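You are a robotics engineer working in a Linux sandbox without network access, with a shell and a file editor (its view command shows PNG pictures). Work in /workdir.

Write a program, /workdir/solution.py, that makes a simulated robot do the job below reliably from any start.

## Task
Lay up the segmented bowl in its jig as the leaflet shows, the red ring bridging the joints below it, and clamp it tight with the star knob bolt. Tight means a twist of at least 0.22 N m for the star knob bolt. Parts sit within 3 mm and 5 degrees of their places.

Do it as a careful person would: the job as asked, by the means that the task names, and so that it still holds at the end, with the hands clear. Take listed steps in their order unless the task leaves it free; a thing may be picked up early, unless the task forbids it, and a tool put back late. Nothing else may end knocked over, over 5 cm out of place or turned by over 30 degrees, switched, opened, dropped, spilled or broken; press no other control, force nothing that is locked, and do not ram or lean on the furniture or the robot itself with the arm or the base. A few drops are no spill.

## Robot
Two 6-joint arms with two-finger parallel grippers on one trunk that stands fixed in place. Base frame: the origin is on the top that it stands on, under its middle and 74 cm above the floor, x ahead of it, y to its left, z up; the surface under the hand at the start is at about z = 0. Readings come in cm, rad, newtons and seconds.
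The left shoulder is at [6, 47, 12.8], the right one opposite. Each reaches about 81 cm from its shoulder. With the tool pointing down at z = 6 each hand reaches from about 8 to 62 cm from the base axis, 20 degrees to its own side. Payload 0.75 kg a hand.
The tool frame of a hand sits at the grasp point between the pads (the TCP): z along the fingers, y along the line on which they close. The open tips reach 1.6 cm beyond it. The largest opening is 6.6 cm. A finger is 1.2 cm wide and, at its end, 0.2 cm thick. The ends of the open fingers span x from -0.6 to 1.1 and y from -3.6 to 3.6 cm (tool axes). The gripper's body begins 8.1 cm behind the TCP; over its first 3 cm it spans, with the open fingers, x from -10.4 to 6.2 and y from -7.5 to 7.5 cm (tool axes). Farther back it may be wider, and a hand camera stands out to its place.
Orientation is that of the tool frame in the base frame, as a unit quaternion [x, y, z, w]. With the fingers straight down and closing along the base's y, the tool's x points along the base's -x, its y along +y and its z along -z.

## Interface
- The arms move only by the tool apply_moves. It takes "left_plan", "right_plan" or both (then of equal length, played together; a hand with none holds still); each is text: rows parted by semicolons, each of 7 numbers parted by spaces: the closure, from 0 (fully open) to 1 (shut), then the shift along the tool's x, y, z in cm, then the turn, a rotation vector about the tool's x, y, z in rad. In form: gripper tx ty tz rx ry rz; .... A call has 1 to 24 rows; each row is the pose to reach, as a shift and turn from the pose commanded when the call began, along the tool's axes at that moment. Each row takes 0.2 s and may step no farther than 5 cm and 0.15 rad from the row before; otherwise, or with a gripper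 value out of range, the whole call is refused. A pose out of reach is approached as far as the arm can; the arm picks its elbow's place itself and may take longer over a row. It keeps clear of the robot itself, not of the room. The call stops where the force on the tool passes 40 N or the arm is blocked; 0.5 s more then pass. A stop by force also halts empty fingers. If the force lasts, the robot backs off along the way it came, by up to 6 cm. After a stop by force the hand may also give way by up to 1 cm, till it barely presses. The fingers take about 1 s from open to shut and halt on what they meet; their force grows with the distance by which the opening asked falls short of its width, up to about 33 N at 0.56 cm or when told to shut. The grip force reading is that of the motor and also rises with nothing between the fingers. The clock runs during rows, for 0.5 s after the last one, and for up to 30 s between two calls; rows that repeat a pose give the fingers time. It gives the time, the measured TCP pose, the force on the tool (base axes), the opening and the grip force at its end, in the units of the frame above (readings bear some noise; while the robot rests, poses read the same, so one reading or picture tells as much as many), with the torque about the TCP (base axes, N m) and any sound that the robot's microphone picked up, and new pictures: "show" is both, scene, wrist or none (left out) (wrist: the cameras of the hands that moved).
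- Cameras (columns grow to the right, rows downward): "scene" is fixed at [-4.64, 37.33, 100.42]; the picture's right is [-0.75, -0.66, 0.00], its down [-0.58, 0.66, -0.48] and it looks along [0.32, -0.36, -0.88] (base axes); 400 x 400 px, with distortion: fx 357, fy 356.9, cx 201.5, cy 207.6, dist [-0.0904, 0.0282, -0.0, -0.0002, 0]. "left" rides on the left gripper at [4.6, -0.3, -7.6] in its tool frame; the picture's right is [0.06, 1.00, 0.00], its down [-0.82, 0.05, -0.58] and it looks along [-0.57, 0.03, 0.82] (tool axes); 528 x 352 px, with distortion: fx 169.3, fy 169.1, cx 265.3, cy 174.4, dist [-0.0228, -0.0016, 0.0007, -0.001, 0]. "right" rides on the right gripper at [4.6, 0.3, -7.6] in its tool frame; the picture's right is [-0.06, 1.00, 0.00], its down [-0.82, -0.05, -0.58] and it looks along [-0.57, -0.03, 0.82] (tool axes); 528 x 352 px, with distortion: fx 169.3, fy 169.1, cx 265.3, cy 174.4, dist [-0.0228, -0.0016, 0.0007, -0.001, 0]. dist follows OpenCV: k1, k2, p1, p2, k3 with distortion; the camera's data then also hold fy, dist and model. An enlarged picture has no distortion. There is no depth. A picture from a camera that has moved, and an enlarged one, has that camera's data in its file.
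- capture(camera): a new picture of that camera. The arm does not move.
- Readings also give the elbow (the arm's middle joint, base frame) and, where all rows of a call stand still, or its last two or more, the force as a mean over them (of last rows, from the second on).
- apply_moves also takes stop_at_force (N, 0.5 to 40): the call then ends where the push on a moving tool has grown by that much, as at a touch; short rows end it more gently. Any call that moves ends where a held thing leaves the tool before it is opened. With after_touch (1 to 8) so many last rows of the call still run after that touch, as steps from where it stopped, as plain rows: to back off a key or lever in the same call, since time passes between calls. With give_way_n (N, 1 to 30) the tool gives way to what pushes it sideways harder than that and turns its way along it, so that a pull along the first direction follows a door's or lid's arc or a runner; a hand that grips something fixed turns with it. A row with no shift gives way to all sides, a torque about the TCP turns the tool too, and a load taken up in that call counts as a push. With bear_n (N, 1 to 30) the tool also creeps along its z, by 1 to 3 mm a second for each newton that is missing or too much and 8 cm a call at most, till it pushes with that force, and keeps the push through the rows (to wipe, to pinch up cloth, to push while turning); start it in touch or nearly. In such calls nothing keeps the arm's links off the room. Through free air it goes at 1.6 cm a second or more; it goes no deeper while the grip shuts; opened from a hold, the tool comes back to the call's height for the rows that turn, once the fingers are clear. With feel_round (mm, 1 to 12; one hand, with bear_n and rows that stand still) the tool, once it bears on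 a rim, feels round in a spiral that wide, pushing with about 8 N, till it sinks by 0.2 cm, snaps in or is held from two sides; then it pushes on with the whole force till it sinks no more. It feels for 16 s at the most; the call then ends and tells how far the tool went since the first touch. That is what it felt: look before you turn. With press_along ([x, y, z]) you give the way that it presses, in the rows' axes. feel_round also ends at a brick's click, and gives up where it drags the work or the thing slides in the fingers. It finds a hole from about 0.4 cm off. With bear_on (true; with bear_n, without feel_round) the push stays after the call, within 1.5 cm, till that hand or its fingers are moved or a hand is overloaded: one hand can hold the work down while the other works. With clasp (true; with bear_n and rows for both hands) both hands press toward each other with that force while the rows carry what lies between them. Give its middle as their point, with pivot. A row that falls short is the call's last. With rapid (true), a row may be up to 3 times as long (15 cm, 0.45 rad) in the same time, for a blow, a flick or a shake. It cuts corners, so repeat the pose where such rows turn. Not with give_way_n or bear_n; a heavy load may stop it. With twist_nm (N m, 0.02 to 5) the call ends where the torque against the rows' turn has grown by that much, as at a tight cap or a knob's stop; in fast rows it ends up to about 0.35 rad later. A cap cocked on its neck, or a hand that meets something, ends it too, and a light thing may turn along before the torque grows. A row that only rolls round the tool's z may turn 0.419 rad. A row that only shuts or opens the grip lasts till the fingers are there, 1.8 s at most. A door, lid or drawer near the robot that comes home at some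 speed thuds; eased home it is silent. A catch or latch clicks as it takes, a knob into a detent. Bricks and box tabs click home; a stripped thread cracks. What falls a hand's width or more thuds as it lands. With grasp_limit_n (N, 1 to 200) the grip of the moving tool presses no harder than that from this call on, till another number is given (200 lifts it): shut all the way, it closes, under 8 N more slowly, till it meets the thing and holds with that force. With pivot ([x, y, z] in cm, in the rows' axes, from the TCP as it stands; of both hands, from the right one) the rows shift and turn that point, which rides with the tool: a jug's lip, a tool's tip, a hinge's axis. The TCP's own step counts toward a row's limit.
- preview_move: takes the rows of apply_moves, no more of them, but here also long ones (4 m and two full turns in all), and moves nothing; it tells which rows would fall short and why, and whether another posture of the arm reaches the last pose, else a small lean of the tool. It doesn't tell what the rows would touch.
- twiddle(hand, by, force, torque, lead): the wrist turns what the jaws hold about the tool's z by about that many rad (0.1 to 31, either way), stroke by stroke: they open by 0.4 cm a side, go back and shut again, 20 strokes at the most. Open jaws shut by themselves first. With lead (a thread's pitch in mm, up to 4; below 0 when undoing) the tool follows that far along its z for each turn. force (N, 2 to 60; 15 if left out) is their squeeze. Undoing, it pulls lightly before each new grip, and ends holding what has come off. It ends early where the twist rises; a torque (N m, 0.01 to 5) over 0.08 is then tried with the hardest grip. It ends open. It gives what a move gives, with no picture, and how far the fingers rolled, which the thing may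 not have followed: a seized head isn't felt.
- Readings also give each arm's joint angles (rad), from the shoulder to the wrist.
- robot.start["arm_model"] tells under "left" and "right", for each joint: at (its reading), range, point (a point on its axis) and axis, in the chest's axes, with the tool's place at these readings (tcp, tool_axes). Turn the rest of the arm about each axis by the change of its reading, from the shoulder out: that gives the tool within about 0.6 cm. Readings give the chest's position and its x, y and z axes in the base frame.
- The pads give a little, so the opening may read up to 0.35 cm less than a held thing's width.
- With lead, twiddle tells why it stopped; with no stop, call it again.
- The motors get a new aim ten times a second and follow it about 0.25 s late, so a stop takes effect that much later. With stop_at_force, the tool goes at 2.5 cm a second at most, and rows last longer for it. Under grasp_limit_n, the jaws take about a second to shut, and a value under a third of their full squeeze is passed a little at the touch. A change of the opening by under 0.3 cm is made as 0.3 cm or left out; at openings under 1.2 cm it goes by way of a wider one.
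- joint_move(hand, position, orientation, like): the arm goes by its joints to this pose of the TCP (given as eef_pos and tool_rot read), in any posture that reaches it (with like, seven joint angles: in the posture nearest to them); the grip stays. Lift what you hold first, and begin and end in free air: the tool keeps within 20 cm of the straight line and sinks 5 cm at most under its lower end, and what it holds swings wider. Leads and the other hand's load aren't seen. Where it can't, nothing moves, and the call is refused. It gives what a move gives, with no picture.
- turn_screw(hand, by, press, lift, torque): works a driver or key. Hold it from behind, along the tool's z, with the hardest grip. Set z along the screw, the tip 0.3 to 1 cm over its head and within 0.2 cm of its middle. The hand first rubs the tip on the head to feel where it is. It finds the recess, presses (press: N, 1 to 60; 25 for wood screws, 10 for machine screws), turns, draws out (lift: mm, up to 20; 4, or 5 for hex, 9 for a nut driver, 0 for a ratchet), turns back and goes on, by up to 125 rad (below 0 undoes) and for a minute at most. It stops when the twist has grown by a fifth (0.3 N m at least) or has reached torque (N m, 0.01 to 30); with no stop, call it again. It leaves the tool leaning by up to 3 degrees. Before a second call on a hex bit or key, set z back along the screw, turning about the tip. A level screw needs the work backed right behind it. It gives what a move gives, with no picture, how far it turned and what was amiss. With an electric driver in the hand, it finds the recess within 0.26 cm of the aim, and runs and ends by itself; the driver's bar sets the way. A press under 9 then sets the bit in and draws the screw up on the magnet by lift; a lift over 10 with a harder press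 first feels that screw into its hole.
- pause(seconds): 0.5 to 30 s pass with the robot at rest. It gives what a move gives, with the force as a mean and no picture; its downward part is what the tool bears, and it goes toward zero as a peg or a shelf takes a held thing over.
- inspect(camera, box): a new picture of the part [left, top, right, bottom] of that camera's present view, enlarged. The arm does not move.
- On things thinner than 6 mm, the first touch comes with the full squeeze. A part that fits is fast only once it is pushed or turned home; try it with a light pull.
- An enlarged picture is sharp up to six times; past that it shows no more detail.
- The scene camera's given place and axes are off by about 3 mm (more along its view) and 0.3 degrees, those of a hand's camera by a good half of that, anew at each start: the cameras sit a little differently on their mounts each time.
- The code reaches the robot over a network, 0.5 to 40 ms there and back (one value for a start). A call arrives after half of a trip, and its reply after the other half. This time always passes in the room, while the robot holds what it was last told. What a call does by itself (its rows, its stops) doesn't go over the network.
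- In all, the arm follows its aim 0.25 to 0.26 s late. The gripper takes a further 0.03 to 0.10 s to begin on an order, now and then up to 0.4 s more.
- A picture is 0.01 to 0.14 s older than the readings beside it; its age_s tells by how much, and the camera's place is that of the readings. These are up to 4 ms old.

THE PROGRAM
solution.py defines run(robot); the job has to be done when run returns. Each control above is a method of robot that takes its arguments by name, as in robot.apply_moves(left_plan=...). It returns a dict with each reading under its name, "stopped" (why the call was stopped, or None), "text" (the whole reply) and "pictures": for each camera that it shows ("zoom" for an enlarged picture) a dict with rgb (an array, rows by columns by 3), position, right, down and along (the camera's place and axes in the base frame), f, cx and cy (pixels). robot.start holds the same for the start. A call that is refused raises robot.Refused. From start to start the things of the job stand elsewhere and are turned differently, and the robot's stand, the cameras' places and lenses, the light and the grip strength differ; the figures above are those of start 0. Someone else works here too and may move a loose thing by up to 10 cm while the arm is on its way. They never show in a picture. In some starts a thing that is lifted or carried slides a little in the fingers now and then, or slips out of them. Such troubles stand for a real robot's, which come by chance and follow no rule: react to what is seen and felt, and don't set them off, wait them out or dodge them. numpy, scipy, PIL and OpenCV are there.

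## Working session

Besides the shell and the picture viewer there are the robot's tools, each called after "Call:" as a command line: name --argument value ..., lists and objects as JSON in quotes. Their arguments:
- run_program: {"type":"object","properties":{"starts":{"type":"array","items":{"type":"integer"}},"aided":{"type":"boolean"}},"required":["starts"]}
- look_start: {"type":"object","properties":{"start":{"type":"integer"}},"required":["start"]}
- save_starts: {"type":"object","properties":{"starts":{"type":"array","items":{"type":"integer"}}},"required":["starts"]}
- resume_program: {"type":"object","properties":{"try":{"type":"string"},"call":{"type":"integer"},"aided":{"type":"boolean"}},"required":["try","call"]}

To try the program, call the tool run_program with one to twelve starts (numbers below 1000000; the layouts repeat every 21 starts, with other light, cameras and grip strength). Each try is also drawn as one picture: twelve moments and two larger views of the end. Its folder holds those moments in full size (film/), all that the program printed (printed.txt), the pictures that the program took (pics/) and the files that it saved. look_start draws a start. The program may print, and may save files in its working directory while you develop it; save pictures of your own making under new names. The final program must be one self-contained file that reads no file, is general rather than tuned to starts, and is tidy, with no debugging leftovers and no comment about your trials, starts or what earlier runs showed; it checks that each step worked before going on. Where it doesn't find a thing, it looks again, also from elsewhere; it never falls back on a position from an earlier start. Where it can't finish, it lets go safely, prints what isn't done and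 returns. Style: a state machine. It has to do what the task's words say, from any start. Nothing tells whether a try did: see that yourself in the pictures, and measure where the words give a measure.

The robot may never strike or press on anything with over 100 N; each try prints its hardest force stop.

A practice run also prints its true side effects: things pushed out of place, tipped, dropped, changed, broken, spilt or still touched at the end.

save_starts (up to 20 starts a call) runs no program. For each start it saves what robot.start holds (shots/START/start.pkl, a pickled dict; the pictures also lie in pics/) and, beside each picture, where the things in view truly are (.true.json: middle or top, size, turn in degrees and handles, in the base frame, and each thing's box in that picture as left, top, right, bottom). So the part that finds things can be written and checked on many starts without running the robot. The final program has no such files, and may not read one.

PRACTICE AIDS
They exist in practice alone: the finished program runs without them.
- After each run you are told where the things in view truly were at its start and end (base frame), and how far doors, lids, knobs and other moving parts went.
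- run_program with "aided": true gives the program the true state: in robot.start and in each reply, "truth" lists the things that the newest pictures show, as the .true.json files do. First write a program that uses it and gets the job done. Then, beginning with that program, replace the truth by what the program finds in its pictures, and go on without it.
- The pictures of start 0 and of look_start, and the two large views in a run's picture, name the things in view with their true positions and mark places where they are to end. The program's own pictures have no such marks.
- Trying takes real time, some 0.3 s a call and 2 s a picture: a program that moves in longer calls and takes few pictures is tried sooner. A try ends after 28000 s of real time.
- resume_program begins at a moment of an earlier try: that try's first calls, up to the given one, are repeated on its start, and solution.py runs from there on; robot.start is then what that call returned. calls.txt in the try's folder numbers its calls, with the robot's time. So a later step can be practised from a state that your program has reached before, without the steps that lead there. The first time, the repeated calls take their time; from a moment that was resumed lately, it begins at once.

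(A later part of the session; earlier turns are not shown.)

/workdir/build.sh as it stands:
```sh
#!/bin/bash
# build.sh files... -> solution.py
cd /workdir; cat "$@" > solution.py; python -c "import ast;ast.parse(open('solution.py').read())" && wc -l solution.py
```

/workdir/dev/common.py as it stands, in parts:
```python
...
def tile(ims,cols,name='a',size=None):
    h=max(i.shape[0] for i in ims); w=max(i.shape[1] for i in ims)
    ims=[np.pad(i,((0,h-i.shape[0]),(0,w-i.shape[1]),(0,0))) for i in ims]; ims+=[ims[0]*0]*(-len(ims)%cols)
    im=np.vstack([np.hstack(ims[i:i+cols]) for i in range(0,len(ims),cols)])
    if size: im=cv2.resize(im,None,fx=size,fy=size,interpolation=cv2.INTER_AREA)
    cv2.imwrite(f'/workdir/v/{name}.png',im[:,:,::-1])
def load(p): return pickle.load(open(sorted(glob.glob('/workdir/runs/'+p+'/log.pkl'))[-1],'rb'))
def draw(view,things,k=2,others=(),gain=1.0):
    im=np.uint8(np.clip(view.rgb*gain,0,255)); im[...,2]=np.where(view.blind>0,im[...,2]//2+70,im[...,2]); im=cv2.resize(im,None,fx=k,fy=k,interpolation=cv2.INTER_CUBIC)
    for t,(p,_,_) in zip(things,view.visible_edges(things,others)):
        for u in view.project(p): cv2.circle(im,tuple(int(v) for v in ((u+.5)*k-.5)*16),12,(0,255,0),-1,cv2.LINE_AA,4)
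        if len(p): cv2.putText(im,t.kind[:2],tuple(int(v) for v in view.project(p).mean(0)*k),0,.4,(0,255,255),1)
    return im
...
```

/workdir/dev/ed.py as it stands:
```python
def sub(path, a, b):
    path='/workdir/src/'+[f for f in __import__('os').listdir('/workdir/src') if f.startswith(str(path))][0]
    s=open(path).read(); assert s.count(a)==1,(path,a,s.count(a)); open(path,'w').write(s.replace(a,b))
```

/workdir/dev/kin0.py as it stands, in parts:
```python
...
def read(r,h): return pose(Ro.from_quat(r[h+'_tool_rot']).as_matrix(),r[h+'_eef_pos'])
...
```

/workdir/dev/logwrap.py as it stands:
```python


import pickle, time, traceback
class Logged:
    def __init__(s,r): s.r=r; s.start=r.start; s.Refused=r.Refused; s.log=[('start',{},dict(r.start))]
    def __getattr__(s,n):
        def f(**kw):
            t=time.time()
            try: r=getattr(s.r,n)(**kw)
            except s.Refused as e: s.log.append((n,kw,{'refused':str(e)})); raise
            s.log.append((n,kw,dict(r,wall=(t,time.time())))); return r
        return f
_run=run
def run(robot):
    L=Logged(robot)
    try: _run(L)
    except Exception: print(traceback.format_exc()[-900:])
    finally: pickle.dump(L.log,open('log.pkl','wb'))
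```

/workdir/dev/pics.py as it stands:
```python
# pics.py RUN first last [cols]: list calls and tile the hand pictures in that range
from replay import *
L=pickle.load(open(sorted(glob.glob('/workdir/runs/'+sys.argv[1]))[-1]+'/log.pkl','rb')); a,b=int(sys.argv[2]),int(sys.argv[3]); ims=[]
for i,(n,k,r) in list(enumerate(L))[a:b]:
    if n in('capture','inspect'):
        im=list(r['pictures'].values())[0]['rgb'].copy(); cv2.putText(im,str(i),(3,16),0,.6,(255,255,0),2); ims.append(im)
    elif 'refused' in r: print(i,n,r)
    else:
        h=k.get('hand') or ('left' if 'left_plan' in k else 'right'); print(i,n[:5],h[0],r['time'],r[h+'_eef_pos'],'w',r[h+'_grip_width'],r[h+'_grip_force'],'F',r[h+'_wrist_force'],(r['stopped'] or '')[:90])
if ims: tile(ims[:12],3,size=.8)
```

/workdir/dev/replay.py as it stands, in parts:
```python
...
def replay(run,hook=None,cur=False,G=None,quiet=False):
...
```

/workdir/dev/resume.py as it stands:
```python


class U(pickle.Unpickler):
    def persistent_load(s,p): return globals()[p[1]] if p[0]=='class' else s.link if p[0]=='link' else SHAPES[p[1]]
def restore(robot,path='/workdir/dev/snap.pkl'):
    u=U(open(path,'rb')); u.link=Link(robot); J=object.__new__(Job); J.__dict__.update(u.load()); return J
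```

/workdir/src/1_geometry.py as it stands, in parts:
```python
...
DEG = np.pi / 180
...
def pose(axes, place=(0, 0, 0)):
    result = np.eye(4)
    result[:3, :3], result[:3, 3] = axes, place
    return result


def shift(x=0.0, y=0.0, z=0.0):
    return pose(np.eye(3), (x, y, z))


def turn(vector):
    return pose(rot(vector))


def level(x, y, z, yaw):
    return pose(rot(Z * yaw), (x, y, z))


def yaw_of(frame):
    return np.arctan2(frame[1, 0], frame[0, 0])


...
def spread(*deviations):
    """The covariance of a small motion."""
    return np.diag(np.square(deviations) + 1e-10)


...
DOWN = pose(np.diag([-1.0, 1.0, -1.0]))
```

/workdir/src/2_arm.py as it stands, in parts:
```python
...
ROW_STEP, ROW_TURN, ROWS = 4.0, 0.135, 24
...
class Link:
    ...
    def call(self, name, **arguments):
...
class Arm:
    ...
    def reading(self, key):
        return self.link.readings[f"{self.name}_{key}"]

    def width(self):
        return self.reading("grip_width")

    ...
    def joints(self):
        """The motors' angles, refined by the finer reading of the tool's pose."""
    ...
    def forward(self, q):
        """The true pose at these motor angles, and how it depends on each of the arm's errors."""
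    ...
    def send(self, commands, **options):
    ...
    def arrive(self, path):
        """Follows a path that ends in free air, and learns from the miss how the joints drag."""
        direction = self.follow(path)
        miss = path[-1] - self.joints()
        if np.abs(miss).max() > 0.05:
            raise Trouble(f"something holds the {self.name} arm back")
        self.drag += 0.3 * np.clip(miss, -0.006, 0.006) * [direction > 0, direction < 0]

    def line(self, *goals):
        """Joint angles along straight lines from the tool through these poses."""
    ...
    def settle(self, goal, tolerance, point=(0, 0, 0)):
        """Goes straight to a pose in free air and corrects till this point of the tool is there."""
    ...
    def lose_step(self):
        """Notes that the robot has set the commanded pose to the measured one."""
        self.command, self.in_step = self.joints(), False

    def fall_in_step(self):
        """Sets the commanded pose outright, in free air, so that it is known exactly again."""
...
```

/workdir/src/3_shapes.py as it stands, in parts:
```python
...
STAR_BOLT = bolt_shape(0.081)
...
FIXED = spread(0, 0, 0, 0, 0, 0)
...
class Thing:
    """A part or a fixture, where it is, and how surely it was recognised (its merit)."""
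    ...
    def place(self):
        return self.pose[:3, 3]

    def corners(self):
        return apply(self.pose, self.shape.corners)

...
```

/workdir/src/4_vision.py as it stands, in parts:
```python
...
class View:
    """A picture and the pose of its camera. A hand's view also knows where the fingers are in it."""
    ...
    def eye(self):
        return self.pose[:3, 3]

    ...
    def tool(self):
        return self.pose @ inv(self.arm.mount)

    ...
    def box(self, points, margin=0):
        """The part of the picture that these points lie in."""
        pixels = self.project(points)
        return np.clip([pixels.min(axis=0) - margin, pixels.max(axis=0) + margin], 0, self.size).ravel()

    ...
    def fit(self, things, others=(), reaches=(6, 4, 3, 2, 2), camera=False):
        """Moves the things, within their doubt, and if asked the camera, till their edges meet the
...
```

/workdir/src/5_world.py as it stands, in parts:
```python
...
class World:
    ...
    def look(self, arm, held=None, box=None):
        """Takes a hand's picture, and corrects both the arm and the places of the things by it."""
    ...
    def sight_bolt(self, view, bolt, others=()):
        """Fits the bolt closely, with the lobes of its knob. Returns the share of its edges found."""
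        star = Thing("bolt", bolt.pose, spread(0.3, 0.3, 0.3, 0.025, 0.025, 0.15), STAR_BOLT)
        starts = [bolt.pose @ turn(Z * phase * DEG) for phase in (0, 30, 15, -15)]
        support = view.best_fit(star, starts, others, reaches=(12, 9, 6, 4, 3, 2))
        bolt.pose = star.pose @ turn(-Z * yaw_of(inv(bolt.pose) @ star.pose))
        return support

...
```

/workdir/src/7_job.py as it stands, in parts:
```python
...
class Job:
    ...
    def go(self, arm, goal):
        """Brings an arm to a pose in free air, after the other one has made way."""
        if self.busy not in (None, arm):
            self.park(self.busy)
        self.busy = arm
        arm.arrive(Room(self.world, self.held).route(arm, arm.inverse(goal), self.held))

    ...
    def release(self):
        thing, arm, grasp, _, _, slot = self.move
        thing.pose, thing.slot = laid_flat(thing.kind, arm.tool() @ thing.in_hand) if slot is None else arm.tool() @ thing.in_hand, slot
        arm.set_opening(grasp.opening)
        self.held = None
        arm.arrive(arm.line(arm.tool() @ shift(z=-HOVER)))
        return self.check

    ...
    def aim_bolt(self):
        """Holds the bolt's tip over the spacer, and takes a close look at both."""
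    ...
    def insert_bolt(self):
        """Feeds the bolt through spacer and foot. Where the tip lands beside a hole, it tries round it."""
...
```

```bash
cd /workdir/dev; python pics.py 017_start0 0 80; cat ../runs/017_start0/printed.txt; ls ../runs/017_start0
```

```text
0 start r 653.3 [41.83, -30.6, 7.44] w 3.91 33.0 F [-0.4, 0.3, -1.8] 
1 apply r 658.8 [32.07, -9.39, 22.3] w 3.89 32.3 F [1.2, -0.3, 1.2] 
2 apply r 660.7 [31.67, -7.72, 22.83] w 3.89 31.8 F [0.0, -0.7, 1.0] 
4 apply r 662.5 [31.68, -7.46, 22.37] w 3.89 32.2 F [1.2, -1.0, 1.2] 
5 apply r 663.8 [31.6, -7.31, 22.45] w 3.89 31.8 F [-2.6, -2.6, -0.3] 
7 apply r 665.5 [31.62, -7.37, 21.71] w 3.89 32.3 F [-0.1, 0.9, 0.3] 
8 apply r 666.8 [31.44, -7.51, 21.38] w 3.89 32.3 F [-1.1, -0.4, 0.8] 
9 apply r 668.2 [31.59, -7.41, 21.5] w 3.89 31.9 F [-2.4, -2.6, -1.0] 
10 apply r 669.5 [31.63, -7.32, 21.63] w 3.89 31.9 F [-0.8, -0.6, -0.4] 
11 apply r 670.9 [31.6, -7.31, 21.71] w 3.89 31.1 F [-0.6, 1.3, -1.4] 
12 apply r 672.2 [31.56, -7.36, 20.64] w 3.89 32.3 F [0.3, 0.2, 1.7] 
13 apply r 673.5 [31.85, -7.46, 19.98] w 3.89 31.6 F [-0.2, 0.4, 1.5] 
14 apply r 674.9 [31.8, -7.47, 19.87] w 3.89 31.9 F [-1.8, -1.3, -1.0] 
15 apply r 676.2 [31.79, -7.46, 20.33] w 3.89 32.3 F [0.9, 0.6, -1.4] 
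16 apply r 677.5 [31.81, -7.46, 20.03] w 3.89 31.9 F [0.6, 1.2, 1.9] 
17 apply r 678.9 [31.69, -7.5, 19.1] w 3.89 31.6 F [0.9, 0.9, 1.4] 
18 apply r 680.5 [31.69, -7.52, 16.3] w 3.89 31.6 F [1.0, 0.1, 0.5] 
19 apply r 681.9 [31.7, -7.48, 13.94] w 3.89 31.5 F [0.2, 0.4, 0.0] 
20 apply r 683.2 [31.69, -7.4, 12.98] w 3.89 31.6 F [0.5, -0.3, 1.3] 
21 apply r 684.5 [31.75, -7.4, 12.88] w 3.89 31.6 F [-0.6, -0.5, 7.3] 
22 apply r 685.9 [31.75, -7.4, 12.88] w 3.89 31.8 F [-5.0, -10.4, 12.9] 
24 apply r 687.7 [31.73, -7.41, 12.85] w 5.57 0.0 F [0.4, -1.5, -0.9] 
25 apply r 689.4 [32.75, -13.85, 15.55] w 5.57 0.2 F [1.6, 1.3, -1.6] 
28 apply r 695.4 [31.62, -7.37, 17.75] w 5.57 0.1 F [-2.9, -4.0, -1.7] 
29 apply r 696.5 [31.73, -7.23, 17.88] w 5.57 0.1 F [-2.1, -4.8, -2.3] 
32 apply r 698.9 [31.63, -7.34, 15.34] w 5.57 0.0 F [2.5, 4.8, 0.3] 
33 apply r 700.2 [31.61, -7.35, 15.39] w 5.57 0.1 F [2.5, 4.8, 1.1] 
34 apply r 701.6 [31.78, -7.24, 15.32] w 5.57 0.0 F [-2.0, -2.5, -1.6] 
35 apply r 702.9 [31.64, -7.32, 12.99] w 5.57 0.1 F [0.3, 0.3, 0.8] 
36 apply r 704.2 [31.71, -7.41, 12.75] w 5.57 0.1 F [-3.0, -3.5, -2.0] 
37 apply r 705.6 [31.86, -7.35, 13.05] w 5.57 0.0 F [0.0, 0.4, -1.1] 
38 apply r 706.9 [31.68, -7.23, 12.99] w 5.57 0.1 F [1.6, 4.2, 0.2] 
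39 apply r 708.3 [31.78, -7.31, 12.98] w 5.57 0.1 F [1.4, 3.2, -0.7] 
41 twidd r 772.5 [31.68, -7.7, 11.98] w 6.6 0.1 F [-0.2, 0.6, 0.0] 
43 twidd r 833.5 [31.55, -7.51, 10.32] w 6.58 0.2 F [-0.7, -1.2, -0.3] 
45 twidd r 886.9 [31.85, -7.41, 10.68] w 5.09 0.2 F [1.4, 1.0, 0.4] 
bolt 0.9256346634654112 [ 0.093  0.012  0.031 -0.002  0.008 -0.004]
peck 4 [0. 0.] [-0.03 -0.02 -0.67] [0.3, 0.2, 1.7]
peck 3 [0. 0.] [-0.12 -0.05 -0.63] [0.9, 0.9, 1.4]
down 5 [-0.01 -0.12  4.93] [1.0, 0.1, 0.5]
down 2.5 [ 0.02 -0.09  2.54] [0.2, 0.4, 0.0]
down 1.6 [ 0.03 -0.01  1.57] [0.5, -0.3, 1.3]
down 1.0 [0.04 0.1  1.46] [-0.6, -0.5, 7.3]
down 0.5 [0.01 0.2  1.47] [-5.0, -10.4, 12.9]
knob 0.92 [-0.    0.09 12.19] [-0.2 -0. ]
knob 0.84 [ 3.000e-02 -1.000e-02  1.221e+01] [0.2 0.2]
772.5 [-1.000e-02 -1.800e-01  1.212e+01] 6.6 None {'fingers rolled': 12.008, 'strokes': 5}
833.5 [-0.19  0.04 10.46] 6.58 None {'fingers rolled': 12.008, 'strokes': 5}
886.9 [ 0.06  0.1  10.82] 5.09 None {'fingers rolled': 12.008, 'strokes': 5}
calls.txt
film
film.png
log.pkl
pics
printed.txt
solution.py
```

```bash
cd /workdir/dev; python - <<'E'
import pickle
L=pickle.load(open('../runs/017_start0/log.pkl','rb'))
for i in (41,43,45):
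    r=L[i][2]; print(r['text'][:1500]); print(r['wall'][1]-r['wall'][0]); print('----')
E
python pics.py 017_start0 39 47 >/dev/null
```

```text
time: 772.5
left_eef_pos: [21.82, 40.87, 24.05]
left_tool_rot: [0.0, 1.0, -0.007, 0.012]
left_wrist_force: [0.1, -0.9, 0.0]
left_mean force: [0.05, -0.08, -0.03]
left_wrist_torque: [0.05, -0.01, 0.01]
left_grip_width: 6.17
left_grip_force: 0.0
left_joint angles: [0.363, -0.648, 0.0, 2.094, 0.005, 1.669, 0.365]
left_elbow: [-6.51, 51.72, 40.32]
right_eef_pos: [31.68, -7.7, 11.98]
right_tool_rot: [0.718, 0.696, -0.011, 0.004]
right_wrist_force: [-0.2, 0.6, 0.0]
right_mean force: [-0.04, 0.05, -1.18]
right_wrist_torque: [-0.06, 0.01, 0.01]
right_grip_width: 6.6
right_grip_force: 0.1
right_joint angles: [0.993, 0.429, 0.0, 1.33, -0.002, 1.405, 2.594]
right_elbow: [15.79, -32.01, 37.59]
chest position: [-0.0, 0.02, 12.8]
chest axes: [[1.0, 0.0, 0.0], [0.0, 1.0, 0.0], [0.0, 0.0, 1.0]]
fingers rolled: 12.008
strokes: 5
85.33559036254883
----
time: 833.5
left_eef_pos: [21.82, 40.87, 24.05]
left_tool_rot: [0.0, 1.0, -0.007, 0.012]
left_wrist_force: [-0.3, -0.7, 0.1]
left_mean force: [-0.09, 0.06, -0.08]
left_wrist_torque: [-0.03, 0.0, 0.0]
left_grip_width: 6.17
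left_grip_force: 0.0
left_joint angles: [0.363, -0.648, 0.0, 2.094, 0.005, 1.669, 0.363]
left_elbow: [-6.51, 51.72, 40.32]
right_eef_pos: [31.55, -7.51, 10.32]
right_tool_rot: [0.484, 0.875, -0.012, -0.004]
right_wrist_force: [-0.7, -1.2, -0.3]
right_mean force: [-0.59, -0.87, -1.25]
right_wrist_torque: [0.09, -0.06, -0.02]
right_grip_width: 6.58
right_grip_force: 0.2
right_joint angles: [0.993, 0.449, 0.0, 1.356, 0.007, 1.361, 2.002]
right_elbow: [15.98, -31.61, 37.3]
chest position: [-0.0, 0.02, 12.8]
chest axes: [[1.0, 0.0, 0.0], [0.0, 1.0, 0.0], [0.0, 0.0, 1.0]]
fingers rolled: 12.008
strokes: 5
96.04720115661621
----
time: 886.9
left_eef_pos: [21.81, 40.87, 24.05]
left_tool_rot: [0.0, 1.0, -0.007, 0.012]
left_wrist_force: [0.9, -0.4, 0.3]
left_mean force: [0.0, 0.13, -0.12]
left_wrist_torque: [0.0, 0.0, -0.01]
left_grip_width: 6.17
left_grip_force: 0.0
left_joint angles: [0.363, -0.648, 0.0, 2.094, 0.005, 1.669, 0.363]
left_elbow: [-6.51, 51.72, 40.32]
right_eef_pos: [31.85, -7.41, 10.68]
right_tool_rot: [0.202, 0.979, -0.008, -0.004]
right_wrist_force: [1.4, 1.0, 0.4]
right_mean force: [0.79, 1.24, 0.9]
right_wrist_torque: [-0.11, 0.02, -0.01]
right_grip_width: 5.09
right_grip_force: 0.2
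right_joint angles: [0.991, 0.45, 0.0, 1.342, 0.003, 1.368, 1.396]
right_elbow: [16.1, -31.6, 37.22]
chest position: [-0.0, 0.02, 12.8]
chest axes: [[1.0, 0.0, 0.0], [0.0, 1.0, 0.0], [0.0, 0.0, 1.0]]
fingers rolled: 12.008
strokes: 5
138.0795111656189
----
```

View /workdir/v/a.png

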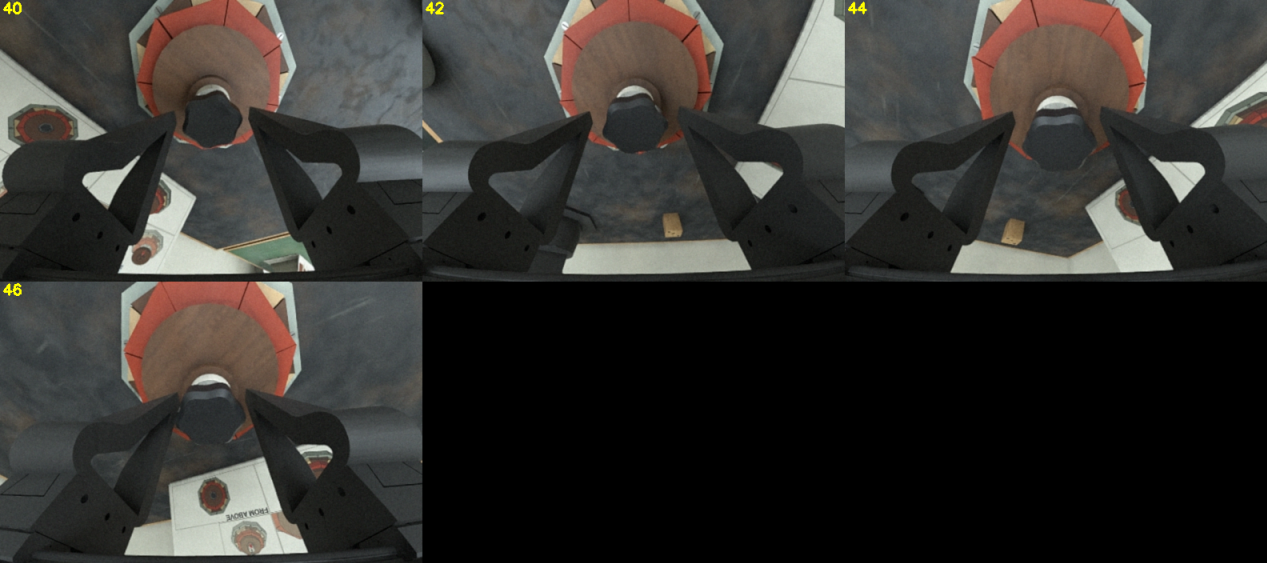

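```bash
cd /workdir/dev; cat > t31.py <<'E'
from common import *
import pickle
exec(open('resume.py').read())
L=load('017_start0')
class F:
    Refused=KeyError; start=L[0][2]
J=restore(F()); t,a,g,src,target,slot=J.move; W=J.world; ims=[]
t.pose=level(*W.jig.place[:2],12.2,0); t.doubt=FIXED; t.slot=slot
for i in (30,40,42,44,46):
    J.link.readings=L[i-1][2]
    W.picture=lambda arm=None,box=None: View(L[i][2]['pictures']['right'],a)
    W.things.remove(t); v=W.look(a); W.things.append(t)
    best=[]
    for z in (12.2,11.8,11.4):
      for ph in (0,15,30,45):
        s=Thing('bolt',level(*W.jig.place[:2],z,ph*DEG),spread(.1,.1,.3,.01,.01,.15),STAR_BOLT)
        sup=v.fit([s],[k for k in W.things if k.slot and k is not t],reaches=(5,4,3,2,2))[0]; best.append((sup,len(best),s))
    sup,_,s=max(best); print(i,round(sup,2),s.place-W.jig.place,(yaw_of(s.pose)/DEG%60).round(1),'tool',v.tool[:3,3]-W.jig.place,(yaw_of(v.tool)/DEG).round(1))
    ims.append(draw(v,[s],4,gain=1.6)[300:900,700:1400])
tile(ims,3,size=.7)
E
python t31.py
```

```text
30 0.84 [ 0.   -0.02 12.44] 36.5 tool [-0.09  0.11 18.05] -122.2
40 0.77 [-0.   -0.01 12.27] 38.9 tool [-0.01  0.04 13.16] -122.3
42 0.78 [-0.01 -0.   12.03] 8.1 tool [-0.03 -0.13 12.12] 89.8
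44 0.9 [ 0.01 -0.02 11.76] 34.0 tool [-0.2   0.07 10.49] 123.6
46 0.82 [-0.01 -0.02 11.63] 10.9 tool [ 0.05  0.13 10.82] 158.3
```

View /workdir/v/a.png

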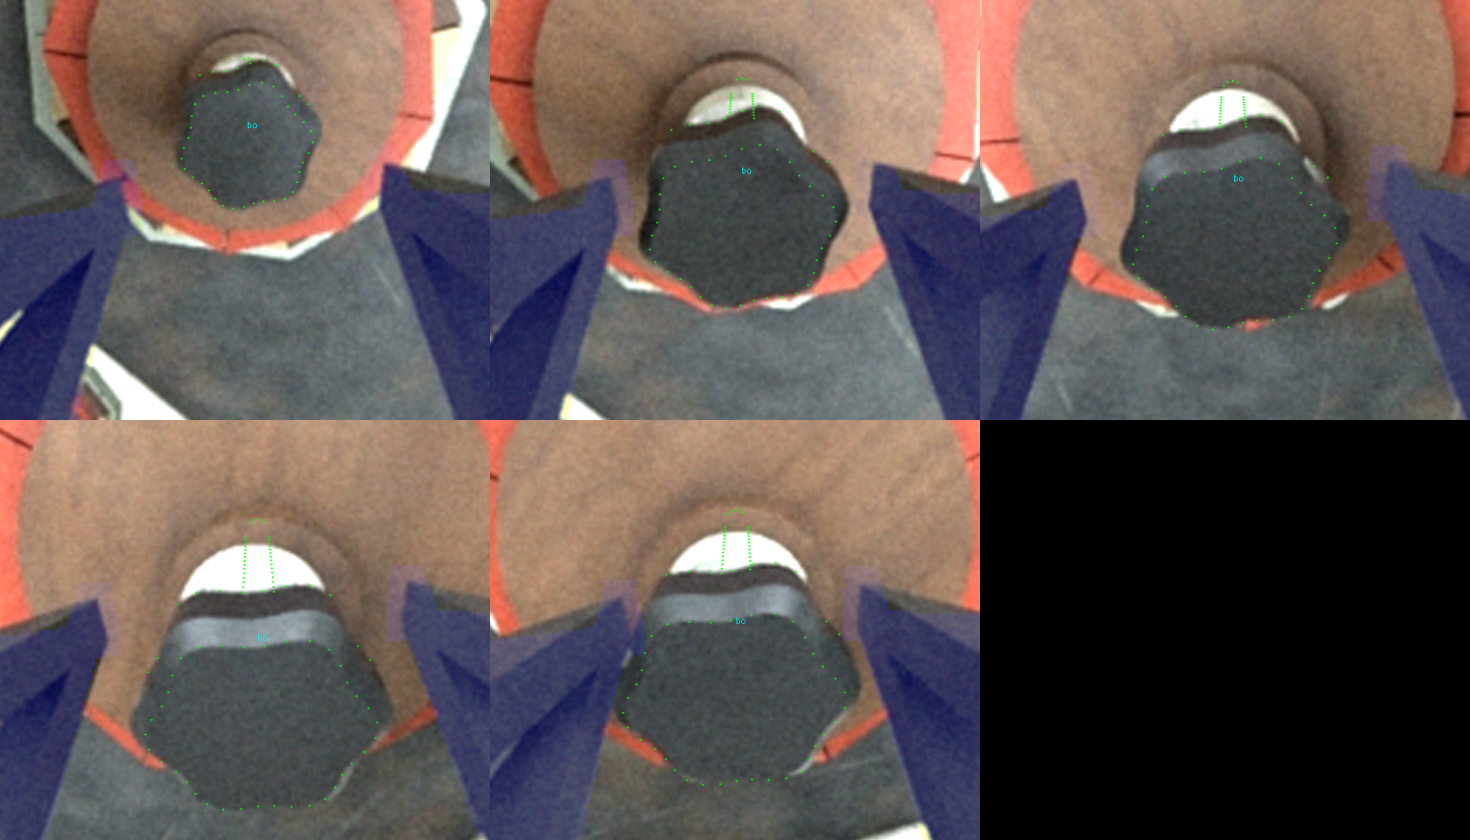

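```bash
cd /workdir/dev; python - <<'E'
import pickle,collections,numpy as np,os
for run in ('015_start0','016_start0','017_start0'):
    L=pickle.load(open(f'../runs/{run}/log.pkl','rb'))
    print(run,len(L),'wall' in L[-1][2], collections.Counter(n for n,_,_ in L))
    if 'wall' in L[-1][2]:
        t=L[0][2]['time']; w=L[1][2]['wall'][0]
        for i,(n,k,r) in list(enumerate(L))[1:45:2]:
            print(i,n,'gap %.2f'%(r['wall'][0]-L[i-1][2].get('wall',(0,w))[1]),'wall %.2f'%(r['wall'][1]-r['wall'][0]),'sim %.1f'%(r.get('time',0)-L[i-1][2].get('time',0)))
E
nproc; free -g | head -2; ls -la --time-style=full-iso ../runs/015_start0 | head; ls -la --time-style=full-iso ../runs/015_start0/pics | sed -n '4p;$p'
```

```text
015_start0 434 False Counter({'apply_moves': 339, 'capture': 78, 'inspect': 13, 'joint_move': 3, 'start': 1})
016_start0 14 True Counter({'apply_moves': 7, 'capture': 3, 'inspect': 3, 'start': 1})
1 apply_moves gap 0.00 wall 9.50 sim 5.4
3 capture gap 0.00 wall 1.88 sim -660.5
5 apply_moves gap 0.01 wall 2.32 sim 1.3
7 apply_moves gap 0.01 wall 2.44 sim 1.3
9 inspect gap 0.32 wall 1.42 sim 0.0
11 apply_moves gap 0.05 wall 5.99 sim 670.1
13 inspect gap 0.34 wall 1.41 sim 0.0
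017_start0 47 True Counter({'apply_moves': 32, 'capture': 8, 'inspect': 3, 'twiddle': 3, 'start': 1})
1 apply_moves gap 0.00 wall 9.34 sim 5.5
3 capture gap 0.00 wall 1.60 sim -660.7
5 apply_moves gap 0.01 wall 2.27 sim 1.3
7 apply_moves gap 0.30 wall 2.86 sim 665.5
9 apply_moves gap 0.01 wall 2.25 sim 1.4
11 apply_moves gap 0.01 wall 2.27 sim 1.4
13 apply_moves gap 0.01 wall 3.12 sim 1.3
15 apply_moves gap 0.01 wall 3.07 sim 1.3
17 apply_moves gap 0.01 wall 3.74 sim 1.4
19 apply_moves gap 0.01 wall 4.53 sim 1.4
21 apply_moves gap 0.01 wall 2.46 sim 1.3
23 capture gap 0.00 wall 1.01 sim -685.9
25 apply_moves gap 0.01 wall 2.99 sim 1.7
27 inspect gap 0.29 wall 1.17 sim 0.0
29 apply_moves gap 0.00 wall 1.68 sim 1.1
31 inspect gap 0.31 wall 1.03 sim 0.0
33 apply_moves gap 0.01 wall 1.58 sim 1.3
35 apply_moves gap 0.01 wall 1.73 sim 1.3
37 apply_moves gap 0.01 wall 1.76 sim 1.4
39 apply_moves gap 0.01 wall 1.67 sim 1.4
41 twiddle gap 0.01 wall 85.34 sim 772.5
43 twiddle gap 0.01 wall 96.05 sim 833.5
2
               total        used        free      shared  buff/cache   available
Mem:               3           0           3           0           0           3
total 52436
drwxr-xr-x  4 agent agent     4096 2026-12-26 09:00:25.375118591 +0000 .
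drwxr-xr-x 25 agent agent     4096 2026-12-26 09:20:01.639154960 +0000 ..
-rw-r--r--  1 agent agent     9846 1970-01-01 00:00:00.000000000 +0000 calls.txt
drwxr-xr-x  2 agent agent     4096 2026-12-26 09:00:25.347118591 +0000 film
-rw-r--r--  1 agent agent  1170631 1970-01-01 00:00:00.000000000 +0000 film.png
-rw-r--r--  1 agent agent 52400388 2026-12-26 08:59:46.623117393 +0000 log.pkl
drwxr-xr-x  2 agent agent    12288 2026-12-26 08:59:46.587987104 +0000 pics
-rw-r--r--  1 agent agent      180 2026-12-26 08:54:48.315108170 +0000 printed.txt
-rw-r--r--  1 agent agent    75949 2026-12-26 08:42:51.525987169 +0000 solution.py
-rw-r--r-- 1 agent agent    274 1970-01-01 00:00:00.000000000 +0000 000_left.json
-rw-r--r-- 1 agent agent 282542 1970-01-01 00:00:00.000000000 +0000 481_zoom.png
```

```bash
cd /workdir/dev; time python - <<'E'
from replay import *
import collections,time
T=collections.defaultdict(lambda:np.zeros(5)); last=[time.process_time()]
def hook(J,n,i0):
    L=J.R.L; i=J.R.i
    tm=lambda j: next(L[k][2]['time'] for k in range(j,-1,-1) if 'time' in L[k][2])
    now=time.process_time()
    T[n]+=[1,i-i0,sum(L[k][0] in('capture','inspect') for k in range(i0+1,i+1)),tm(i)-tm(i0),now-last[0]]; last[0]=now
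replay('015_start0',hook,quiet=True)
for n,v in T.items(): print(f'{n:10s}',v)
print(sum(T.values()))
E
```

```text
survey     [ 1.   29.   18.   42.9   9.79]
choose     [27.    0.    0.    0.    7.03]
search     [ 3.    7.    3.   12.8   2.43]
approach   [ 24.    57.    24.   121.6   16.42]
grip       [ 23.    99.     0.   152.3    0.92]
carry      [22.   42.   20.   79.7  11.54]
seat       [ 20.   124.     0.   173.4    1.17]
release    [20.   40.    0.   62.1   0.37]
check      [20.   20.   20.    0.   11.86]
recover    [2.   8.   2.   8.5  1.63]
present_bolt [1.   7.   4.   9.5  1.78]
[163.   433.    91.   662.8   64.94]
real	0m37.623s
user	1m4.855s
sys	0m0.267s
```

```bash
cd /workdir/dev; cat ../runs/015_start0/printed.txt; python - <<'E'
import pickle,numpy as np
L=pickle.load(open('../runs/015_start0/log.pkl','rb'))
for i,(n,k,r) in enumerate(L):
    if r.get('stopped') or any('sound' in x or 'heard' in x for x in r):
        for j in range(i-3,i+1):
            n,k,r=L[j]; h=k.get('hand') or ('left' if 'left_plan' in k else 'right')
            if 'time' in r: print(j,n,h,r['time'],r[h+'_eef_pos'],r[h+'_grip_width'],(k.get(h+'_plan','').count(';')+1),r['stopped'],[(x,r[x]) for x in r if 'sound' in x or 'heard' in x])
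E
cat ../runs/01[234]*/printed.txt
```

```text
grip: the grip on the red part is 0.0 cm wide
carry: the left arm stopped (stopped in row 24 (left hand): the held thing left the tool; the commanded pose is now the measured one)
319 apply_moves left 492.9 [54.48, 22.66, 2.57] 4.58 4 None []
320 apply_moves left 494.0 [54.45, 22.59, 2.44] 3.07 1 None []
321 apply_moves left 495.8 [54.3, 22.65, 7.29] 3.07 6 None []
322 apply_moves left 501.7 [38.83, 8.03, 14.51] 0.0 24 stopped in row 24 (left hand): the held thing left the tool; the commanded pose is now the measured one []
grip: the left arm stopped (stopped in row 3 (left hand): the held thing left the tool; the commanded pose is now the measured one)
closed 5.66 6.0 184.5
wait 5.66 6.3 187.1
wait 5.66 6.2 189.6
Traceback (most recent call last):
  File "solution.py", line 1467, in run
    try: _run(L)
         ~~~~^^^
  File "solution.py", line 1482, in _run
    a.arrive(a.line(shift(z=1)@goal)); st('lift')
    ~~~~~~~~^^^^^^^^^^^^^^^^^^^^^^^^^
  File "solution.py", line 318, in arrive
    direction = self.follow(path)
  File "solution.py", line 313, in follow
    self.send(commands[1:], **options)
    ~~~~~~~~~^^^^^^^^^^^^^^^^^^^^^^^^^
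  File "solution.py", line 298, in send
    raise Trouble(f"the {self.name} arm stopped ({fault})")
<run_path>.Trouble: the left arm stopped (stopped in row 4 (left hand): the held thing left the tool; the commanded pose is now the measured one)

grip: the grip on the dark part is 0.0 cm wide
grip: the fingers do not get round the dark part
```

```bash
cd /workdir/dev; python pics.py 015_start0 316 345; cat ../runs/014*/printed.txt; cat ../runs/013*/printed.txt | head -5
```

```text
316 apply l 489.5 [55.17, 24.0, 9.15] w 4.58 0.1 F [0.1, -0.7, 1.0] 
318 apply l 491.6 [54.62, 23.09, 4.87] w 4.58 0.0 F [-0.7, 0.7, 0.4] 
319 apply l 492.9 [54.48, 22.66, 2.57] w 4.58 0.1 F [0.3, 0.1, 0.7] 
320 apply l 494.0 [54.45, 22.59, 2.44] w 3.07 33.0 F [3.1, -0.4, 9.1] 
321 apply l 495.8 [54.3, 22.65, 7.29] w 3.07 33.6 F [0.1, 0.0, -1.9] 
322 apply l 501.7 [38.83, 8.03, 14.51] w 0.0 25.3 F [1.8, -1.2, 0.8] stopped in row 24 (left hand): the held thing left the tool; the commanded pose is now the
323 apply l 502.6 [38.8, 8.08, 14.5] w 1.39 0.1 F [-0.8, 0.0, -0.3] 
324 joint l 503.4 [38.8, 8.09, 14.17] w 1.39 0.0 F [-0.2, 0.2, 0.4] 
325 apply l 505.4 [38.73, 7.39, 15.96] w 5.5 0.0 F [-2.5, 2.8, -0.5] 
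327 apply l 507.8 [37.41, 8.47, 9.54] w 4.58 0.0 F [2.9, -4.6, -0.1] 
329 apply l 509.7 [37.39, 8.44, 5.12] w 4.58 0.1 F [0.2, -0.7, 0.0] 
330 apply l 511.2 [37.34, 8.49, 2.61] w 4.58 0.1 F [0.3, 0.7, 1.4] 
331 apply l 512.4 [37.33, 8.51, 2.49] w 3.07 33.1 F [-1.9, 1.2, 3.1] 
332 apply l 514.1 [37.39, 8.49, 7.39] w 3.07 33.2 F [0.8, -1.3, -2.4] 
333 apply l 517.9 [33.45, -1.44, 9.35] w 3.07 32.9 F [1.2, -2.2, 0.0] 
335 apply l 519.5 [33.39, -1.32, 8.42] w 3.07 33.0 F [-2.9, 3.2, -1.2] 
336 apply l 520.8 [33.55, -1.23, 8.64] w 3.07 33.2 F [-3.1, 4.7, -0.6] 
337 apply l 522.2 [33.45, -1.21, 8.43] w 3.07 32.7 F [-0.2, -2.0, -2.0] 
338 apply l 523.5 [33.45, -1.37, 8.78] w 3.07 32.9 F [-0.4, 0.1, -1.1] 
339 apply l 524.8 [33.49, -1.49, 6.65] w 3.07 32.7 F [0.1, -0.1, 0.9] 
340 apply l 526.2 [33.33, -1.79, 6.48] w 3.07 32.6 F [-2.5, 4.9, -1.0] 
341 apply l 527.5 [33.18, -1.72, 6.18] w 3.07 33.2 F [-2.4, 3.4, -0.2] 
342 apply l 529.3 [33.22, -1.79, 6.19] w 4.58 0.0 F [1.1, -2.4, 1.2] 
343 apply l 531.0 [33.23, -1.72, 13.21] w 4.58 0.0 F [-3.0, 4.1, -1.2] 
grip: the grip on the dark part is 0.0 cm wide
grip: the fingers do not get round the dark part
closed 5.66 6.0 184.5
wait 5.66 6.3 187.1
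wait 5.66 6.2 189.6
Traceback (most recent call last):
  File "solution.py", line 1467, in run
```

View /workdir/v/a.png

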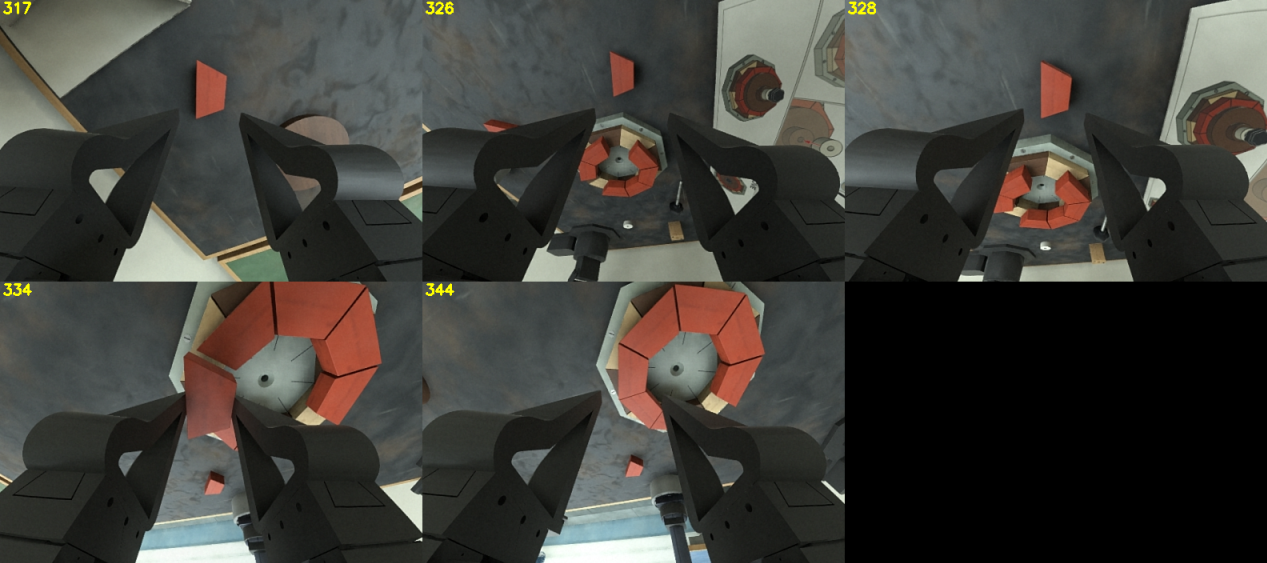

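```bash
cd /workdir; python - <<'E'
import sys; sys.path.insert(0,'dev')
from ed import sub
sub(2,'''    def set_opening(self''','''    def roll(self, angle, **options):
        """Turns the last joint alone to this angle."""
        goal = np.r_[self.command[:5], angle]
        rows = int(np.ceil(abs(angle - self.command[5]) / ROW_ROLL))
        self.send(list(np.linspace(self.command, goal, rows + 1)[1:]), **options)

    def set_opening(self''')
sub(2,"ROW_STEP, ROW_TURN, ROWS = 4.0, 0.135, 24","ROW_STEP, ROW_TURN, ROW_ROLL, ROWS = 4.0, 0.135, 0.4, 24")
sub(7,"for z in (5, 2.5, 1.6, 1.0, 0.5):","for z in (5, 2.5, 1.2):")
E
cat > dev/x4.py <<'E'
def _run(robot):
    J=restore(robot); t,a,g,src,target,slot=J.move; W=J.world
    J.aim_bolt(); J.insert_bolt(); J.release()
    def sight():
        v=W.look(a); z=W.look(a,None,v.box(t.corners(),25)); s=W.sight_bolt(z,t,[k for k in W.things if k.slot and k is not t]); print('knob',round(s,2),(t.place-W.jig.place).round(2),(t.pose[:2,2]/DEG).round(1))
    t.doubt=FIXED; sight()
    b=np.arctan2(*(t.place-a.shoulder)[1::-1]); T=level(*t.place[:2],t.place[2]+.8,b)@DOWN
    J.go(a,shift(z=3)@T); sight(); 
    q=a.joints(); print('ecc',(inv(a.forward(q)[0])@a.forward(q+np.eye(6)[5]*np.pi)[0])[:3,3]/2, q)
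    T=level(*t.place[:2],t.place[2]+.3,b)@DOWN
    a.settle(T,.08); a.opening=5.4
    def st(n): print(n,J.link.readings['time'],(a.tool()[:3,3]-W.jig.place).round(2),a.width(),a.reading('grip_force'),a.reading('wrist_force'),a.reading('wrist_torque'),a.joints()[5].round(2))
    for i in range(14):
        a.roll(-2.7); a.set_opening(0,grasp_limit_n=8); st('grip')
        try: a.roll(2.7,twist_nm=.1)
        except Trouble as e: print(e); st('stop'); break
        st('turn'); a.set_opening(5.4)
        if i%3==2: sight()
    a.set_opening(5.4); st('open'); sight()
    a.arrive(a.line(shift(z=3)@a.tool())); a.fall_in_step(); T=level(*t.place[:2],t.place[2]+.8,b)@DOWN; J.go(a,shift(z=3)@T); sight(); a.settle(T,.1)
    for i in range(2):
        r=J.link.call('twiddle',hand=a.name,by=4,force=15,torque=.32,lead=1.25); st('tw'); print(r['stopped'],r['text'].split('chest axes')[1][60:]); sight()
        if r['stopped'] or r['fingers rolled']<3.9: break
    a.lose_step(); a.opening=a.width(); a.arrive(a.line(shift(z=5)@a.tool())); a.fall_in_step()
    J.go(a,T@turn(Z*0)@turn(Y*-.9)@shift(z=-7)); sight()
E
./build.sh src/*.py dev/logwrap.py dev/resume.py dev/x4.py
```

```text
1652 solution.py
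```

Call:
resume_program --try "015_start0" --call 426

```text
start 0: the program ran to its end; ended at 825 s after 89 calls; force stops 0; side effects: none; picture: runs/018_start0/film.png
truly, at the start (base frame, cm): dark segment middle [31.3, 27.0, 1.0], turned -41.0 degrees; pale segment middle [25.9, -26.8, 1.0], turned 139.0 degrees; dark segment middle [45.7, -10.3, 1.0], turned 79.0 degrees; pale segment middle [47.3, 13.2, 1.0], turned -161.0 degrees; dark segment middle [45.8, 0.8, 1.0], turned 140.0 degrees; pale segment middle [26.6, 7.9, 1.0], turned 134.0 degrees; dark segment middle [42.4, -39.3, 1.0], turned 21.0 degrees; pale segment middle [52.6, -52.4, 1.0], turned 4.0 degrees; red segment middle [32.3, -36.7, 1.0], turned -69.0 degrees; red segment middle [16.7, 30.6, 1.0], turned -63.0 degrees; red segment middle [12.1, 5.8, 1.0], turned 58.0 degrees; red segment middle [54.1, 22.4, 1.0], turned -31.0 degrees; red segment middle [17.3, -21.7, 1.0], turned -19.0 degrees; red segment middle [30.9, -55.7, 1.0], turned 118.0 degrees; red segment middle [28.8, 17.5, 1.0], turned -36.0 degrees; bowl foot middle [46.3, 36.4, 1.4], turned -90.0 degrees
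truly, at the end (base frame, cm): dark segment middle [24.5, -7.0, 2.6], turned -180.0 degrees; pale segment middle [26.6, -11.9, 2.6], turned -135.0 degrees; dark segment middle [38.5, -6.9, 2.6], turned 0.0 degrees; pale segment middle [26.6, -2.0, 2.6], turned 135.0 degrees; dark segment middle [31.5, 0.0, 2.6], turned 90.0 degrees; pale segment middle [36.4, -2.0, 2.6], turned 45.0 degrees; pale segment middle [36.4, -11.9, 2.6], turned -45.0 degrees; red segment middle [33.8, -12.6, 4.6], turned -68.0 degrees; red segment middle [36.9, -4.7, 4.6], turned 22.0 degrees; red segment middle [25.9, -9.3, 4.6], turned -157.0 degrees; red segment middle [37.0, -9.3, 4.6], turned -23.0 degrees; red segment middle [33.7, -1.4, 4.6], turned 67.0 degrees; red segment middle [29.2, -12.4, 4.6], turned -112.0 degrees; red segment middle [26.1, -4.7, 4.6], turned 158.0 degrees; red segment middle [29.2, -1.5, 4.6], turned 112.0 degrees; bowl foot middle [31.6, -7.0, 7.0], turned -69.0 degrees
007]
peck 4 [0. 0.] [-0.05  0.06 -0.55] [1.0, -0.1, 0.8]
peck 3 [0. 0.] [ 0.06 -0.   -0.6 ] [1.0, -0.9, 0.1]
down 5 [ 0.12 -0.03  5.08] [0.3, -0.6, 1.1]
down 2.5 [ 0.11 -0.03  2.67] [0.3, -0.8, 1.3]
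down 1.2 [0.03 0.02 1.46] [-0.1, 0.1, 1.8]
knob 0.89 [-1.000e-02  1.000e-02  1.224e+01] [-0.1  0. ]
knob 0.52 [ 0.03 -0.06 12.5 ] [-0.1  0. ]
ecc [-9.33929926e-02 -2.72156055e-02 -4.57899407e-05] [0.99326219 0.43491092 1.19213299 0.00559436 1.55611818 0.00918528]
grip 703.3 [ 2.00e-01 -1.00e-02  1.25e+01] 3.96 8.3 [-1.8, -2.2, -0.6] [-0.05, -0.13, -0.01] -2.7
turn 708.7 [ 0.13  0.37 12.43] 3.5 8.7 [0.9, 3.7, -0.3] [0.14, -0.18, 0.1] 2.69
grip 715.3 [ 0.22 -0.05 12.32] 3.65 7.9 [-1.0, -1.7, -0.4] [0.16, 0.06, -0.02] -2.7
turn 719.9 [ 0.13  0.21 12.22] 3.5 8.0 [3.4, 5.1, 0.2] [-0.01, 0.17, 0.04] 2.68
grip 726.7 [ 0.19 -0.04 12.08] 3.65 8.2 [-0.3, -1.5, 0.4] [0.15, 0.04, -0.03] -2.7
turn 732.4 [ 0.15  0.2  12.05] 3.5 8.5 [2.7, 5.1, 0.8] [-0.01, 0.14, 0.04] 2.69
knob 0.45 [-1.00e-02 -7.00e-02  1.24e+01] [-0.1  0.1]
grip 739.9 [ 0.1   0.02 12.09] 3.65 8.3 [-0.4, -1.2, -0.1] [0.13, 0.18, 0.02] -2.7
turn 743.6 [ 0.06  0.29 12.07] 3.5 8.5 [4.7, 6.6, 0.0] [-0.05, 0.06, 0.03] 2.68
grip 750.4 [ 0.15  0.04 12.1 ] 3.65 7.7 [1.8, 2.1, -0.1] [-0.02, -0.06, 0.0] -2.7
turn 755.8 [ 0.06  0.29 12.02] 3.5 8.4 [3.9, 6.2, 0.6] [0.03, 0.16, 0.05] 2.68
grip 762.6 [ 0.11  0.04 12.03] 3.65 7.8 [2.4, 1.9, 1.2] [-0.1, 0.02, -0.02] -2.7
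turn 768.3 [ 0.07  0.33 12.02] 3.5 8.3 [3.2, 5.7, -0.2] [-0.04, 0.02, 0.05] 2.69
knob 0.37 [-0.   -0.06 12.38] [-0.1  0.1]
grip 775.9 [ 0.11 -0.   12.06] 3.65 7.6 [1.6, 2.0, 0.4] [-0.09, 0.03, 0.03] -2.7
turn 780.9 [ 0.1   0.15 12.03] 3.5 8.4 [1.2, 0.3, -0.3] [0.09, -0.02, 0.06] 2.69
grip 787.1 [1.400e-01 1.000e-02 1.208e+01] 3.72 7.9 [-0.5, -1.1, 0.5] [-0.06, 0.0, -0.02] -2.7
the right arm stopped (stopped in row 6 (right hand): the torque grew by the amount asked; the commanded pose is now the measured one)
stop 789.2 [ 0.03 -0.02 12.07] 3.5 8.3 [-1.2, -1.9, 0.1] [0.09, -0.17, -0.12] -1.05
open 790.1 [ 0.03 -0.02 12.08] 5.4 0.0 [0.5, -1.1, -0.2] [0.06, -0.06, -0.04] -1.06
knob 0.43 [-0.03 -0.15 12.44] [-0.2  0.3]
knob 0.48 [-0.06 -0.16 12.25] [-0.3  0.2]
tw 818.7 [-0.02 -0.07 13.15] 5.4 0.0 [-0.2, -0.9, -0.5] [0.08, -0.04, -0.02] 0.63
the twist at the wrist rose to the torque asked for s rolled: 0.419
strokes: 2
stopped: the twist at the wrist rose to the torque asked for
knob 0.47 [-0.11 -0.16 12.16] [-0.5  0.1]
knob 0.41 [-0.02 -0.21 12.1 ] [-0.5  0.6]
```

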